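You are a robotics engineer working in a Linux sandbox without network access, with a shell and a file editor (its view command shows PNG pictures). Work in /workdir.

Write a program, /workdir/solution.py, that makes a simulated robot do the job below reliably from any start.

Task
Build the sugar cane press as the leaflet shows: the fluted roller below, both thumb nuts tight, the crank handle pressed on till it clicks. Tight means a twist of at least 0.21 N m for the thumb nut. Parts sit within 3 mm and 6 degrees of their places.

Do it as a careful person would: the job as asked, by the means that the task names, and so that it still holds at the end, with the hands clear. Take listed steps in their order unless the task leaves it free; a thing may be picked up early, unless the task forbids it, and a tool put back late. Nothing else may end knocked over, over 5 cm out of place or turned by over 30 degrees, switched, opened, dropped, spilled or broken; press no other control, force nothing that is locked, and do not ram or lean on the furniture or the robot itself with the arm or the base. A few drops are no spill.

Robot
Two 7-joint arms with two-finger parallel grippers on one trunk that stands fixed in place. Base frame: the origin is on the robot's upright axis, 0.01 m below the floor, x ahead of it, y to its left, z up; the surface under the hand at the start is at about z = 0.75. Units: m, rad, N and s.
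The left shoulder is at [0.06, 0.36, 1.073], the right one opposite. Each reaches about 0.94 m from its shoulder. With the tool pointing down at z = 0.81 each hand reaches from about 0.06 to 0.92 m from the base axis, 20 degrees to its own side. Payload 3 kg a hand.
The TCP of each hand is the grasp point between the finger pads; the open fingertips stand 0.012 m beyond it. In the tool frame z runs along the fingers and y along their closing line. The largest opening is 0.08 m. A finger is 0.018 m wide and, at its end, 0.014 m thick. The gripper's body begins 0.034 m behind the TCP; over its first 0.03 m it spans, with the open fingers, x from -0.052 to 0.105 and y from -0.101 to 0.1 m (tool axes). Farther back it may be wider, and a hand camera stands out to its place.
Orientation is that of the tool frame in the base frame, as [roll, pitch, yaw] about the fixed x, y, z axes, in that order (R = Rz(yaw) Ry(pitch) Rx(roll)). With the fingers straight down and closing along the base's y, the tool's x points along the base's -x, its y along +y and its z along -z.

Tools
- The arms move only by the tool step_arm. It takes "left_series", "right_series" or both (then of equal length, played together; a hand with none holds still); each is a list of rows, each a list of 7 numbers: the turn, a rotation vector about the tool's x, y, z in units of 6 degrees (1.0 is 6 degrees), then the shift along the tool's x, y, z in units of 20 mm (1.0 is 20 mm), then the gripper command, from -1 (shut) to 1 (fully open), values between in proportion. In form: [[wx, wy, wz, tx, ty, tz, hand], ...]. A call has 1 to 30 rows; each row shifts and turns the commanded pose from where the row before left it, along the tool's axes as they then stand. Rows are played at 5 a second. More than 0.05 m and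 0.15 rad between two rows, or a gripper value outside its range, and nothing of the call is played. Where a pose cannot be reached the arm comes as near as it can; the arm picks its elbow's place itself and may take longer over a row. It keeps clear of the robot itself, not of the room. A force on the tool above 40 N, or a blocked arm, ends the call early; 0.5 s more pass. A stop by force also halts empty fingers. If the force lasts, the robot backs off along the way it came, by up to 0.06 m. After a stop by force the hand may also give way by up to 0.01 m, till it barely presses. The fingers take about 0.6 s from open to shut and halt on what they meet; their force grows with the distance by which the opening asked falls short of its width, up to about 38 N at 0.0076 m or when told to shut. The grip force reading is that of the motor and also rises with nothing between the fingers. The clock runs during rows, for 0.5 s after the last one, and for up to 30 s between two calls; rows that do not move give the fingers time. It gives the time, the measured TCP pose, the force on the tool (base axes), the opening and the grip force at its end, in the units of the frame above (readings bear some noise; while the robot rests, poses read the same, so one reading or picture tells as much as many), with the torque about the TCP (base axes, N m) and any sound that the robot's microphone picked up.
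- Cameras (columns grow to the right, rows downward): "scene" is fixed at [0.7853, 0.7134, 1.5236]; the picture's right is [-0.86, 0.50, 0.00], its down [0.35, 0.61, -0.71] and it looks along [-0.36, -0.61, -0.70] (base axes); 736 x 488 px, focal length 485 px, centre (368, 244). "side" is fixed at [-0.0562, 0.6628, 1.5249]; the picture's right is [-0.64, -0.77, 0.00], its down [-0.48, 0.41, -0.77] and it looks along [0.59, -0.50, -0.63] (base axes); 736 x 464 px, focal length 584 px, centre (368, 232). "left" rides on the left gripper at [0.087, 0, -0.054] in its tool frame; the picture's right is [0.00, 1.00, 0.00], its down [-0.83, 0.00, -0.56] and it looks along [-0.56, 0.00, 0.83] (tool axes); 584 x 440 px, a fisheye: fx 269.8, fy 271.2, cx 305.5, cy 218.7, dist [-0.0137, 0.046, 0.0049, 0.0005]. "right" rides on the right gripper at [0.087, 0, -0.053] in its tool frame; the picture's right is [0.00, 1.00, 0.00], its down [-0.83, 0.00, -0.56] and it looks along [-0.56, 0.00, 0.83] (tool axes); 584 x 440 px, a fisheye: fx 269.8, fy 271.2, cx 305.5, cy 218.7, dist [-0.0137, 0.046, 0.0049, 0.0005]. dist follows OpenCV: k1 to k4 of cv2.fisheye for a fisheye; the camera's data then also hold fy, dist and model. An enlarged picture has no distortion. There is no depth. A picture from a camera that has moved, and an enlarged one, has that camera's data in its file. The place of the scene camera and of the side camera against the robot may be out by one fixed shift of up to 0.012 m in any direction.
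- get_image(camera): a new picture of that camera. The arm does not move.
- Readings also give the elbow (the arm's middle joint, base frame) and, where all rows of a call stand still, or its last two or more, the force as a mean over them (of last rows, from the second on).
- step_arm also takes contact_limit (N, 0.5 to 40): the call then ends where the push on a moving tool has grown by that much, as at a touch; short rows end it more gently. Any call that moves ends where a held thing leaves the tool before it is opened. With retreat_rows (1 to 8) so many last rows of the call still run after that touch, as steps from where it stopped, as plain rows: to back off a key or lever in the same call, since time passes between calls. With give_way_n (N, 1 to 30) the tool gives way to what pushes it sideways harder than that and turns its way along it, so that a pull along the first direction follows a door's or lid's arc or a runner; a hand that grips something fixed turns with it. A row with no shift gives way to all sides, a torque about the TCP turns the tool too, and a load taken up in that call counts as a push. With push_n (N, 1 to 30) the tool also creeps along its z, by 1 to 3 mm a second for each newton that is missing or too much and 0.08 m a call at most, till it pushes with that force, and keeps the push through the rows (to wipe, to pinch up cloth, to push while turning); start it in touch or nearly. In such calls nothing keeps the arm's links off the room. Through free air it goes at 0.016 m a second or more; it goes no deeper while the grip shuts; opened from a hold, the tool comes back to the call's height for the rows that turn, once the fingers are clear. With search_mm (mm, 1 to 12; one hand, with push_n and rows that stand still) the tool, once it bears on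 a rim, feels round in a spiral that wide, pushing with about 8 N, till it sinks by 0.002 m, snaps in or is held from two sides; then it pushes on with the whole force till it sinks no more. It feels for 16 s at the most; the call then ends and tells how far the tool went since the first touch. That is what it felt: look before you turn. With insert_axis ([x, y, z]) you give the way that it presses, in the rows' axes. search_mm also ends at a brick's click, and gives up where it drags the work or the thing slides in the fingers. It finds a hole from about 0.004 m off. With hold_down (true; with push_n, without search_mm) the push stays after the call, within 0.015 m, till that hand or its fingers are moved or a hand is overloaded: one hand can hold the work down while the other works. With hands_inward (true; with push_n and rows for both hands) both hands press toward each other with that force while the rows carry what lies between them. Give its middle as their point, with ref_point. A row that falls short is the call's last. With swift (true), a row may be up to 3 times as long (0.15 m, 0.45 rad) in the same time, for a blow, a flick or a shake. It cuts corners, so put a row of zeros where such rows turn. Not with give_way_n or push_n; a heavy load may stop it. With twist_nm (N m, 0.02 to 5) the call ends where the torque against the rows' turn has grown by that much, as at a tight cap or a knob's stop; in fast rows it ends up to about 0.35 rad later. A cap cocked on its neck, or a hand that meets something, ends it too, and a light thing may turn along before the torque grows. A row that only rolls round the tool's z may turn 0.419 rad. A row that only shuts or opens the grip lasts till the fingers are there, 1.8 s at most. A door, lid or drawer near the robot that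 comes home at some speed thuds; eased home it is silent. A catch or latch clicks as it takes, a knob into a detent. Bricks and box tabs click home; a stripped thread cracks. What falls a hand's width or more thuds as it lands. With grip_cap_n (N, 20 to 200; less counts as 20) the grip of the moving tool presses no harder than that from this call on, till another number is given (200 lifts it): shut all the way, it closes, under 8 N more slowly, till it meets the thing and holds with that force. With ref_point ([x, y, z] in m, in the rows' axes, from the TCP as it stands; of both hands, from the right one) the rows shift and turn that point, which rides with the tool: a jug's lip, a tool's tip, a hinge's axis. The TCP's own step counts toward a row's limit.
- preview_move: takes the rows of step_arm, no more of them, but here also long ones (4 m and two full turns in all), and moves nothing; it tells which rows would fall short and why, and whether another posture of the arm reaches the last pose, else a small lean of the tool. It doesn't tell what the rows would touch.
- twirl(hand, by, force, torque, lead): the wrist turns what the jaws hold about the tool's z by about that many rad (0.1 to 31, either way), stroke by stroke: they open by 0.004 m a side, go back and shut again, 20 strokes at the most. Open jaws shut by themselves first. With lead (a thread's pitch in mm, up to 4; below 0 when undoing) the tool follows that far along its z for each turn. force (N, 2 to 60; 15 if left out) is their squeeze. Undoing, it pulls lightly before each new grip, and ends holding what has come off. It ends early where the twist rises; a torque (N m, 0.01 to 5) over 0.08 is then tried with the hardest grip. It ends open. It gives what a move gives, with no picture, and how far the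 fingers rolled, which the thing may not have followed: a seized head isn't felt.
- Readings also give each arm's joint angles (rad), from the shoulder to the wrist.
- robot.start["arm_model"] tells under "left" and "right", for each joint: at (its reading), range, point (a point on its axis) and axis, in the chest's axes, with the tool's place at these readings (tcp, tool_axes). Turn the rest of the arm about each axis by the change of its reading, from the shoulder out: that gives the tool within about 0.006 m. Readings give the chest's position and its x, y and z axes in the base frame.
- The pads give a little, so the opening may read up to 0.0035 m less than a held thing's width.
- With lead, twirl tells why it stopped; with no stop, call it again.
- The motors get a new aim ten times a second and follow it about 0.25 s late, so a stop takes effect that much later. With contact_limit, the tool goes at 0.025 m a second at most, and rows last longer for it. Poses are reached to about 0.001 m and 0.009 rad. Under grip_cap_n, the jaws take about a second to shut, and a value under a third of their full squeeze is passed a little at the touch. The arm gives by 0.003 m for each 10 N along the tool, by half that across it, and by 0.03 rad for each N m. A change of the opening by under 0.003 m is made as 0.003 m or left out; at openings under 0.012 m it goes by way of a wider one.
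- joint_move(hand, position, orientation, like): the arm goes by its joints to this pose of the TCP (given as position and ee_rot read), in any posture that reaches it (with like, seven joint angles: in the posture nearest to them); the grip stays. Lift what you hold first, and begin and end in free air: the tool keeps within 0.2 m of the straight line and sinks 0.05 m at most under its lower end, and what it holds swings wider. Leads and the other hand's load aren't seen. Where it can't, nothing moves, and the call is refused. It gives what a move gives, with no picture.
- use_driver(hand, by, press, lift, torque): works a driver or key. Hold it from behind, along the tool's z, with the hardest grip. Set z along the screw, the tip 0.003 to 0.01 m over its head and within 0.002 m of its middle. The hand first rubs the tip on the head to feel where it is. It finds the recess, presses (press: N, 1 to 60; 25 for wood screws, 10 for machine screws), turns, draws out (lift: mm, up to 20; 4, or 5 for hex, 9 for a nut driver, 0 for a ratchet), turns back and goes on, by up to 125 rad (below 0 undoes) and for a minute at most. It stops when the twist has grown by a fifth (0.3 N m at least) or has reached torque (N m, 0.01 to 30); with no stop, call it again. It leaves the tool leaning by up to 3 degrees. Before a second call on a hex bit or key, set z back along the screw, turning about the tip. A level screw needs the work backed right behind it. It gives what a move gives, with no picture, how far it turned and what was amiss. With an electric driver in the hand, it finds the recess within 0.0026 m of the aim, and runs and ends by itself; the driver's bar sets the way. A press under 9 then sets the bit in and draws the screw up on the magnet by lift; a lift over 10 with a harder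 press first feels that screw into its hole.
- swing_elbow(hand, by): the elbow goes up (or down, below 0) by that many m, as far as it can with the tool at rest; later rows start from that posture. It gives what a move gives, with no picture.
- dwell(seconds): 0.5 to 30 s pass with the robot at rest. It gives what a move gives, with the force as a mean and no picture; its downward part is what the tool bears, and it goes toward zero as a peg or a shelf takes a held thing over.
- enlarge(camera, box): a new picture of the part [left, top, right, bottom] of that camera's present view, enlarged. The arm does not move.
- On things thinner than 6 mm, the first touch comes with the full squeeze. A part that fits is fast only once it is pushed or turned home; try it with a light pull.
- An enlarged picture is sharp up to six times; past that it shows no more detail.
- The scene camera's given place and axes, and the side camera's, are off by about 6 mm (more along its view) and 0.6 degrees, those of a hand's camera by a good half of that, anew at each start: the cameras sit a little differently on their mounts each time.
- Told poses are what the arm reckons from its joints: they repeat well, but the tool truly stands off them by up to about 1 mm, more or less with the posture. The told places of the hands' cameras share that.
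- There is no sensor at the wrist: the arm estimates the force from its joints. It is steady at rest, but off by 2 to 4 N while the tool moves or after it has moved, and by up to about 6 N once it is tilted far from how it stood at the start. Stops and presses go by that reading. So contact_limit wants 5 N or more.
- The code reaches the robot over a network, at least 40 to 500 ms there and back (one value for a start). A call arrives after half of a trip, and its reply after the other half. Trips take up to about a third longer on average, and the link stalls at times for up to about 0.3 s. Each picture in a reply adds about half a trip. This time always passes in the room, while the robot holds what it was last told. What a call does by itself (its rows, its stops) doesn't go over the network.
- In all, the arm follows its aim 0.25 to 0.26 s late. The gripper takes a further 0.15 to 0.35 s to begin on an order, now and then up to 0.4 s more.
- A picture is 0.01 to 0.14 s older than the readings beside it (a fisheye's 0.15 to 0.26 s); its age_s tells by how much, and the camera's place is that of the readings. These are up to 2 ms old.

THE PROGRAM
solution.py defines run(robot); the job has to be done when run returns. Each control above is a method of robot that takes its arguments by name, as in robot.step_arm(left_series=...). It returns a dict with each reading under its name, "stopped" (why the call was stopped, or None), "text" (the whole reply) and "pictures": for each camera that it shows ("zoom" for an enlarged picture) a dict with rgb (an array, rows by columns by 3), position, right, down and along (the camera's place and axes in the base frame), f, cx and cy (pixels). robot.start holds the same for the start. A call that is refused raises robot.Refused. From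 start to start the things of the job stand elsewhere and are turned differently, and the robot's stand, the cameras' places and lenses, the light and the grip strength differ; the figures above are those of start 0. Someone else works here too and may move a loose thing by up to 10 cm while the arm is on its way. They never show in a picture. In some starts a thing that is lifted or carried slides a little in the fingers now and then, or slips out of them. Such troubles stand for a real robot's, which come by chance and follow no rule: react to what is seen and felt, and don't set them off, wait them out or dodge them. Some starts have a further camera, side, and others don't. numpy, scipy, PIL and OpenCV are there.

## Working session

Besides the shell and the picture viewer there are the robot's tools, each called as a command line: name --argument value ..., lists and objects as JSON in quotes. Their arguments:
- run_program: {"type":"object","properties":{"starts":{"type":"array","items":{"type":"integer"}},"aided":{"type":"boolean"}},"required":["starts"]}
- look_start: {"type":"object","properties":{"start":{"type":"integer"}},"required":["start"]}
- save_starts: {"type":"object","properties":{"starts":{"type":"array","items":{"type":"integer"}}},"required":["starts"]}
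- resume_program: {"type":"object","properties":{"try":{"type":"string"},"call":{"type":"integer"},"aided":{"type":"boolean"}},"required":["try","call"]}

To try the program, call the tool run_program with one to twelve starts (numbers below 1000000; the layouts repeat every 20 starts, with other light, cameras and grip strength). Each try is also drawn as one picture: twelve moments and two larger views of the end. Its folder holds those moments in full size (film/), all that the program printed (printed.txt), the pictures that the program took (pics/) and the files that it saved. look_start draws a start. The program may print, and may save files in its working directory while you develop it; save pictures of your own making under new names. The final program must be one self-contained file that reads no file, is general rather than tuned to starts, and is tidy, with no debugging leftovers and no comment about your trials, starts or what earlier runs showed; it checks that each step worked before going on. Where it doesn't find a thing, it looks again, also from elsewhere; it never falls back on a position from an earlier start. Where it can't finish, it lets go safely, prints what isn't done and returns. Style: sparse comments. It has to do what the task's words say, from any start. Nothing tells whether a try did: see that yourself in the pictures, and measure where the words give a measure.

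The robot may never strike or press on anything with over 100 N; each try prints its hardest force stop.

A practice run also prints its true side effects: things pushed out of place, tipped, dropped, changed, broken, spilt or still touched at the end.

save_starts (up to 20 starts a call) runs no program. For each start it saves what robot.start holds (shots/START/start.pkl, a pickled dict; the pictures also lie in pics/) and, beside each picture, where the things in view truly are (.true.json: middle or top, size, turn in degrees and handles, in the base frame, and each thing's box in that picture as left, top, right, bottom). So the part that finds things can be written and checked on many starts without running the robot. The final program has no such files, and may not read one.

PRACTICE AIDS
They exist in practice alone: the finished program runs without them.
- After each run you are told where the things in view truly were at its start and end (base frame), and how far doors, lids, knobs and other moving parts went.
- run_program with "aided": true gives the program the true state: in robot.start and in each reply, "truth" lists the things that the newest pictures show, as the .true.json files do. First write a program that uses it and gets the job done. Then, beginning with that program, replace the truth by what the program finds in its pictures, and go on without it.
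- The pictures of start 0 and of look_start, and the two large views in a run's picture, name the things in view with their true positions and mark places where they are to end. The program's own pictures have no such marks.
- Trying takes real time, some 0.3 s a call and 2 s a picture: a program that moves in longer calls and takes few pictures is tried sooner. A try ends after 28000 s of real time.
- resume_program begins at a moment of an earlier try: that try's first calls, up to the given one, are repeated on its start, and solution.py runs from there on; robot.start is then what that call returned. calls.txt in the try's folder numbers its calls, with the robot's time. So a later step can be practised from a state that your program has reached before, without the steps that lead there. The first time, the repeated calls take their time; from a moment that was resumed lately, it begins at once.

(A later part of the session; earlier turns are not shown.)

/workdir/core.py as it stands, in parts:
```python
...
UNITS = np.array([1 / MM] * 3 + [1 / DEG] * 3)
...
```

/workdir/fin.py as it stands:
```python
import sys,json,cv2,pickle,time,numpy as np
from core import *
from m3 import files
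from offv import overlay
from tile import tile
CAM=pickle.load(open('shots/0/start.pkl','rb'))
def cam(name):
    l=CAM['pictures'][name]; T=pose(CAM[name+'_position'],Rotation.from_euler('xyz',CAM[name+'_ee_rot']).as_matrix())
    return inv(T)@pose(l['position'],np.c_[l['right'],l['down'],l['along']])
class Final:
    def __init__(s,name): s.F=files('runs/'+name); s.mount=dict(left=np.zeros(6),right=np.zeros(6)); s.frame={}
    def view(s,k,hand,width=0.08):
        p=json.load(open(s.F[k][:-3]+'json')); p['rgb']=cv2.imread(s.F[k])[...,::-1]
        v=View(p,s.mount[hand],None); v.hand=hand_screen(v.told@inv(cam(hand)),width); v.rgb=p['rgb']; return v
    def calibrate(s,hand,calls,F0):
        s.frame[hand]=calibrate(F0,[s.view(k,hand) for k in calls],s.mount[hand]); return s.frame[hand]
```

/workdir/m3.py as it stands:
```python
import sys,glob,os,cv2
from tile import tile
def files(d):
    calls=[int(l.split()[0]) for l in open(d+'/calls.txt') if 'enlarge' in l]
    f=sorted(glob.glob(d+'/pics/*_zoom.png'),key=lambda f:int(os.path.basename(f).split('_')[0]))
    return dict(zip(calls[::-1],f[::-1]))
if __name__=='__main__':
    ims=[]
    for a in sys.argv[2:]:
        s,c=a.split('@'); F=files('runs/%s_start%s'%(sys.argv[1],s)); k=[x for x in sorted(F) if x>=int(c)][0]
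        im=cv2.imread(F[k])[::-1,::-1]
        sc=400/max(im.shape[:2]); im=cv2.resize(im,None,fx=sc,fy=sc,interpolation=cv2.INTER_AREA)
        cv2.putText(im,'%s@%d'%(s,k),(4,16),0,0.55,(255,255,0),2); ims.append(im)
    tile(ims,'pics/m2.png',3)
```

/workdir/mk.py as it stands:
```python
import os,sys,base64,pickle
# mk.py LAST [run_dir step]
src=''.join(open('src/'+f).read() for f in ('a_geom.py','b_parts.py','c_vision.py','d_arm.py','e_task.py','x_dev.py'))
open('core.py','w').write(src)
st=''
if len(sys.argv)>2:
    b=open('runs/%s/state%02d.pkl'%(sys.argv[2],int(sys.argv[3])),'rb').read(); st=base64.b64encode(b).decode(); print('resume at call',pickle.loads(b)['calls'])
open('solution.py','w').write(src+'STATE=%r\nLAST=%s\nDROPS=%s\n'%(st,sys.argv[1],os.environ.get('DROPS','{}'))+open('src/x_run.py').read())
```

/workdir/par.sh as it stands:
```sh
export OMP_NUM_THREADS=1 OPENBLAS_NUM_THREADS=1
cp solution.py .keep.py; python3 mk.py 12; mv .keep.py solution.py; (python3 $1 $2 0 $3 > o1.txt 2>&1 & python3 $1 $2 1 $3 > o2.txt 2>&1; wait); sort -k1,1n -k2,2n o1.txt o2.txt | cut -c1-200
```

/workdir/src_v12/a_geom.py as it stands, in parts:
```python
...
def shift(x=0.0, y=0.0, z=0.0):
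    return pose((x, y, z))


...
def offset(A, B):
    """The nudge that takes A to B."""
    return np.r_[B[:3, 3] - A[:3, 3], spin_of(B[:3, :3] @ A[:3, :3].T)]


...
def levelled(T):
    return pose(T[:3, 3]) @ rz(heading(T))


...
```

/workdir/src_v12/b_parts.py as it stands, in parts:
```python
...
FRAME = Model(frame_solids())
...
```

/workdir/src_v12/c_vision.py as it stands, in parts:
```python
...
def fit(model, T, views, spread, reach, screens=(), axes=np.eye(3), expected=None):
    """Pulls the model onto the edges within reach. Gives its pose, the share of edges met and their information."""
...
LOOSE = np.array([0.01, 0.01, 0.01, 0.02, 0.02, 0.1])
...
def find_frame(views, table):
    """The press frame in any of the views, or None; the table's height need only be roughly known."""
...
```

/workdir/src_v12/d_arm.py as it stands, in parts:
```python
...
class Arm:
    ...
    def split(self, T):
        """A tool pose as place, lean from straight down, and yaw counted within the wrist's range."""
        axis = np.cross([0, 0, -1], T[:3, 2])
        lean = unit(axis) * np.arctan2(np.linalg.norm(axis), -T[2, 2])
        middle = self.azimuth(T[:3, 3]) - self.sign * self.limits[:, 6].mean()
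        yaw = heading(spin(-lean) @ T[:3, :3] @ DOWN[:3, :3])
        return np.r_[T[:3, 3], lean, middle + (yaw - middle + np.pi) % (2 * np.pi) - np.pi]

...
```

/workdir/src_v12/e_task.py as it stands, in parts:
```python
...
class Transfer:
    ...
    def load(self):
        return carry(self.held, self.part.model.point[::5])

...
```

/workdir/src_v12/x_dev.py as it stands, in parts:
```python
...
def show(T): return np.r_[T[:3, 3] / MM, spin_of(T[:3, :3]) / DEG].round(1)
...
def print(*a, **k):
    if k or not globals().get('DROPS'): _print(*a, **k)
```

```bash
cd /workdir && cat > t47.py <<'EOF'
from fin import *
import glob
def hand_of(R,k,d):
    return json.load(open(R.F[k][:-3]+'json'))
out={}
for d in sorted(glob.glob('runs/0[45][148]_start3*'))[int(sys.argv[2])::2]:
    R=Final(d[5:]); ks=sorted(R.F)
    calls=[l.split() for l in open(d+'/calls.txt')]
    jm=[int(c[0]) for c in calls if c[3]=='joint_move' and int(c[0])>10][0]
    f=find_frame([R.view(ks[0],'right')],0.75)
    if not f: print(d,'no frame'); continue
    F=f.T
    for hand,cs in (('right',[k for k in ks if k<jm][1:-4]),('left',[k for k in ks if k>jm][:4])):
        V=[R.view(k,hand) for k in cs]
        G=calibrate(F,V,R.mount[hand])
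        if G is None: print(d,hand,'none'); continue
        res=[offset(G@shift(z=.07),fit(FRAME,G,[v],LOOSE,0.003)[0]@shift(z=.07))*UNITS for v in V]
        print(d[-3:],0,hand,len(V),show(G),'res',*['%.1f/%.2f'%(np.linalg.norm(r[:3]),np.linalg.norm(r[3:])) for r in res],'d',(offset(F,G)*UNITS)[:3].round(1) if hand=='left' else '',flush=True)
        F=levelled(G)
EOF
bash par.sh t47.py x
```

```text
                         ~~^^^
    f=find_frame([R.view(ks[0],'right')],0.75)
  File "/workdir/t47.py", line 10, in <module>
IndexError: list index out of range
Traceback (most recent call last):
310 0 left 4 [568.4 -83.8 738.4   0.    0.1   4.6] res 0.1/0.03 0.3/0.03 0.2/0.03 0.1/0.02 d [ 0.  -0.1  0.5]
310 0 right 4 [568.4 -83.8 737.9   0.    0.1   4.6] res 0.3/0.01 0.2/0.06 0.2/0.08 0.1/0.01 d 
311 0 left 4 [ 519.5 -160.8  735.9    0.1   -0.1    4.4] res 0.3/0.01 0.3/0.06 0.3/0.05 0.1/0.05 d [ 1.6  0.6 -0.4]
311 0 right 4 [ 517.9 -161.4  736.4   -0.    -0.     4.3] res 0.5/0.05 0.2/0.07 0.3/0.05 0.3/0.04 d 
312 0 left 4 [488.2 -92.  738.2  -0.    0.1   2.5] res 0.3/0.03 0.3/0.03 0.3/0.02 0.2/0.01 d [0.6 0.3 0.5]
312 0 right 4 [487.5 -92.3 737.7  -0.    0.1   2.4] res 0.5/0.03 0.1/0.03 0.5/0.03 0.1/0.02 d 
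313 0 left 4 [517.5 -81.9 732.1  -0.1  -0.1  -6.4] res 0.5/0.02 0.1/0.06 0.2/0.08 0.6/0.02 d [-0.7 -1.6 -0.4]
313 0 right 4 [518.1 -80.3 732.5   0.   -0.1  -6.4] res 0.4/0.04 0.1/0.01 0.4/0.09 0.1/0.08 d 
314 0 left 4 [ 575.2 -202.6  749.7   -0.1    0.2   -6.6] res 0.2/0.03 0.6/0.02 0.4/0.02 0.5/0.02 d [-1.  -0.1  0.4]
314 0 right 4 [ 576.2 -202.4  749.4   -0.     0.    -6.5] res 0.1/0.03 0.1/0.05 0.1/0.05 0.3/0.03 d 
315 0 left 4 [ 462.  -171.7  736.2    0.1   -0.1   -3.2] res 0.3/0.02 0.5/0.03 0.2/0.07 0.5/0.03 d [0.7 0.1 0.6]
315 0 right 4 [ 461.2 -171.9  735.6    0.1   -0.1   -3.3] res 0.1/0.04 0.2/0.02 0.1/0.05 0.3/0.06 d 
316 0 left 4 [ 723.3 -164.7  734.1   -0.     0.1    1.6] res 0.3/0.05 0.2/0.06 0.2/0.02 0.2/0.04 d [-0.5  1.1 -1.1]
316 0 right 4 [ 723.8 -165.8  735.2   -0.1    0.     1.8] res 0.2/0.02 0.2/0.03 0.2/0.04 0.2/0.01 d 
317 0 left 4 [ 512.8 -118.7  736.    -0.1    0.1   -6. ] res 1.0/0.09 0.1/0.07 0.4/0.07 0.7/0.08 d [0.3 0.5 2.1]
317 0 right 4 [ 512.6 -119.2  733.9   -0.1    0.1   -6. ] res 0.1/0.01 0.1/0.01 0.3/0.02 0.1/0.03 d 
318 0 left 4 [ 506.6 -189.7  753.     0.     0.1    2.8] res 1.5/0.11 0.6/0.07 0.3/0.11 1.4/0.07 d [0.7 0.6 2.7]
318 0 right 4 [ 505.9 -190.4  750.2    0.     0.2    2.9] res 0.5/0.04 0.5/0.03 0.4/0.02 0.3/0.02 d 
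319 0 left 4 [ 482.2 -113.2  738.6    0.1    0.1    1. ] res 0.2/0.02 0.4/0.05 0.2/0.07 0.1/0.01 d [-0.1 -0.5 -0. ]
319 0 right 4 [ 482.3 -112.7  738.6    0.1    0.1    0.8] res 0.3/0.05 0.4/0.03 0.2/0.04 0.4/0.03 d 
320 0 left 4 [514.4   7.7 749.6   0.1  -0.1   4.4] res 0.3/0.02 0.4/0.05 0.5/0.07 0.5/0.03 d [ 1.   0.5 -0.4]
320 0 right 4 [513.4   7.2 750.1   0.1  -0.    4.5] res 0.2/0.03 0.2/0.03 0.3/0.06 0.2/0.04 d 
321 0 left 4 [ 521.3 -216.4  731.6   -0.     0.1   -4.9] res 0.1/0.01 0.5/0.03 0.1/0.09 0.3/0.05 d [-0.1  0.5  0.1]
321 0 right 4 [ 521.4 -217.   731.5   -0.1    0.1   -5. ] res 0.3/0.02 0.3/0.05 0.1/0.06 0.2/0.02 d 
322 0 left 4 [ 488.6 -100.9  739.5   -0.1   -0.     4.6] res 0.4/0.03 0.1/0.05 0.4/0.03 0.3/0.05 d [ 1.  -1.6 -1.6]
322 0 right 4 [487.5 -99.3 741.1   0.1  -0.    4.5] res 0.1/0.03 0.3/0.04 0.3/0.06 0.2/0.02 d 
323 0 left 4 [ 528.5 -225.9  743.8    0.2    0.1   -4.1] res 0.1/0.04 0.2/0.03 0.6/0.04 0.4/0.03 d [-0.  -0.3  0.4]
323 0 right 4 [ 528.5 -225.6  743.4    0.1    0.1   -4.2] res 0.3/0.05 0.6/0.04 0.3/0.04 0.3/0.00 d 
324 0 left 4 [ 491.8 -130.7  747.8    0.1   -0.     0.6] res 0.3/0.01 0.2/0.04 0.6/0.07 0.2/0.02 d [ 0.1  0.1 -1.5]
324 0 right 4 [ 491.8 -130.8  749.3    0.1    0.     0.5] res 0.1/0.05 0.1/0.04 0.1/0.08 0.3/0.04 d 
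325 0 left 4 [498.4 -49.2 744.7   0.1   0.1  -3.1] res 0.1/0.03 0.1/0.03 0.3/0.06 0.2/0.02 d [ 0.1  0.  -0.7]
325 0 right 4 [498.2 -49.3 745.3   0.1   0.1  -3.2] res 0.2/0.03 0.3/0.04 0.2/0.08 0.2/0.03 d 
326 0 left 4 [ 471.3 -103.5  745.4   -0.    -0.    -2.3] res 0.5/0.04 0.1/0.05 0.3/0.06 0.4/0.04 d [ 0.1  0.6 -0.2]
326 0 right 4 [ 471.2 -104.1  745.6   -0.2   -0.2   -2.2] res 0.4/0.03 0.7/0.03 0.2/0.08 0.6/0.03 d 
327 0 left 4 [ 523.1 -125.6  738.5    0.    -0.     3.8] res 0.8/0.05 0.4/0.06 0.3/0.04 0.3/0.01 d [-0.3  0.4  0.2]
327 0 right 4 [ 523.4 -125.9  738.3    0.    -0.     3.8] res 0.2/0.03 0.1/0.04 0.2/0.01 0.1/0.02 d 
328 0 left 4 [ 589.  -112.5  745.5   -0.1    0.1    2.3] res 0.1/0.01 0.4/0.01 0.4/0.04 0.2/0.02 d [ 0.5  0.1 -1. ]
328 0 right 4 [ 588.5 -112.6  746.5   -0.1    0.1    2.4] res 0.2/0.05 0.1/0.05 0.3/0.04 0.1/0.05 d 
329 0 left 4 [ 648.7 -226.   734.3   -0.     0.     3.4] res 0.3/0.04 0.3/0.02 0.2/0.06 0.2/0.06 d [-0.3  0.1  0.9]
329 0 right 4 [ 649.  -226.1  733.4   -0.1    0.     3.4] res 0.3/0.04 0.2/0.06 0.3/0.06 0.0/0.02 d 
330 0 left 4 [569.3 -83.5 738.2   0.    0.    4.5] res 0.3/0.04 0.2/0.03 0.3/0.08 0.3/0.03 d [0.5 0.3 0.5]
330 0 right 4 [568.8 -83.8 737.7   0.   -0.    4.5] res 0.1/0.05 0.3/0.08 0.2/0.11 0.2/0.02 d 
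332 0 left 4 [487.1 -92.5 739.   -0.1   0.2   2.7] res 0.7/0.08 0.4/0.09 0.4/0.09 0.3/0.02 d [-0.2 -0.4  1.9]
332 0 right 4 [487.3 -92.  737.1  -0.1   0.1   2.6] res 0.3/0.05 0.1/0.02 0.6/0.04 0.3/0.03 d 
334 0 left 4 [ 576.4 -201.4  748.8    0.     0.    -6.6] res 0.2/0.05 0.1/0.02 0.4/0.06 0.1/0.09 d [ 0.7  0.4 -0.8]
334 0 right 4 [ 575.7 -201.8  749.7   -0.1    0.1   -6.5] res 0.2/0.04 0.2/0.05 0.3/0.08 0.2/0.02 d 
336 0 left 4 [ 725.1 -163.8  735.2    0.    -0.1    2. ] res 0.2/0.10 0.5/0.05 0.2/0.07 0.3/0.07 d [ 1.6  1.5 -0.8]
336 0 right 4 [ 723.6 -165.4  736.    -0.1    0.     1.8] res 0.1/0.03 0.2/0.06 0.1/0.04 0.2/0.03 d 
338 0 left 4 [ 507.  -190.1  749.4   -0.1    0.1    3.1] res 0.7/0.02 0.2/0.06 0.3/0.05 0.4/0.04 d [ 0.3  0.4 -0.7]
338 0 right 4 [ 506.6 -190.5  750.1   -0.1    0.     3.1] res 0.1/0.03 0.1/0.02 0.1/0.03 0.1/0.02 d 
```

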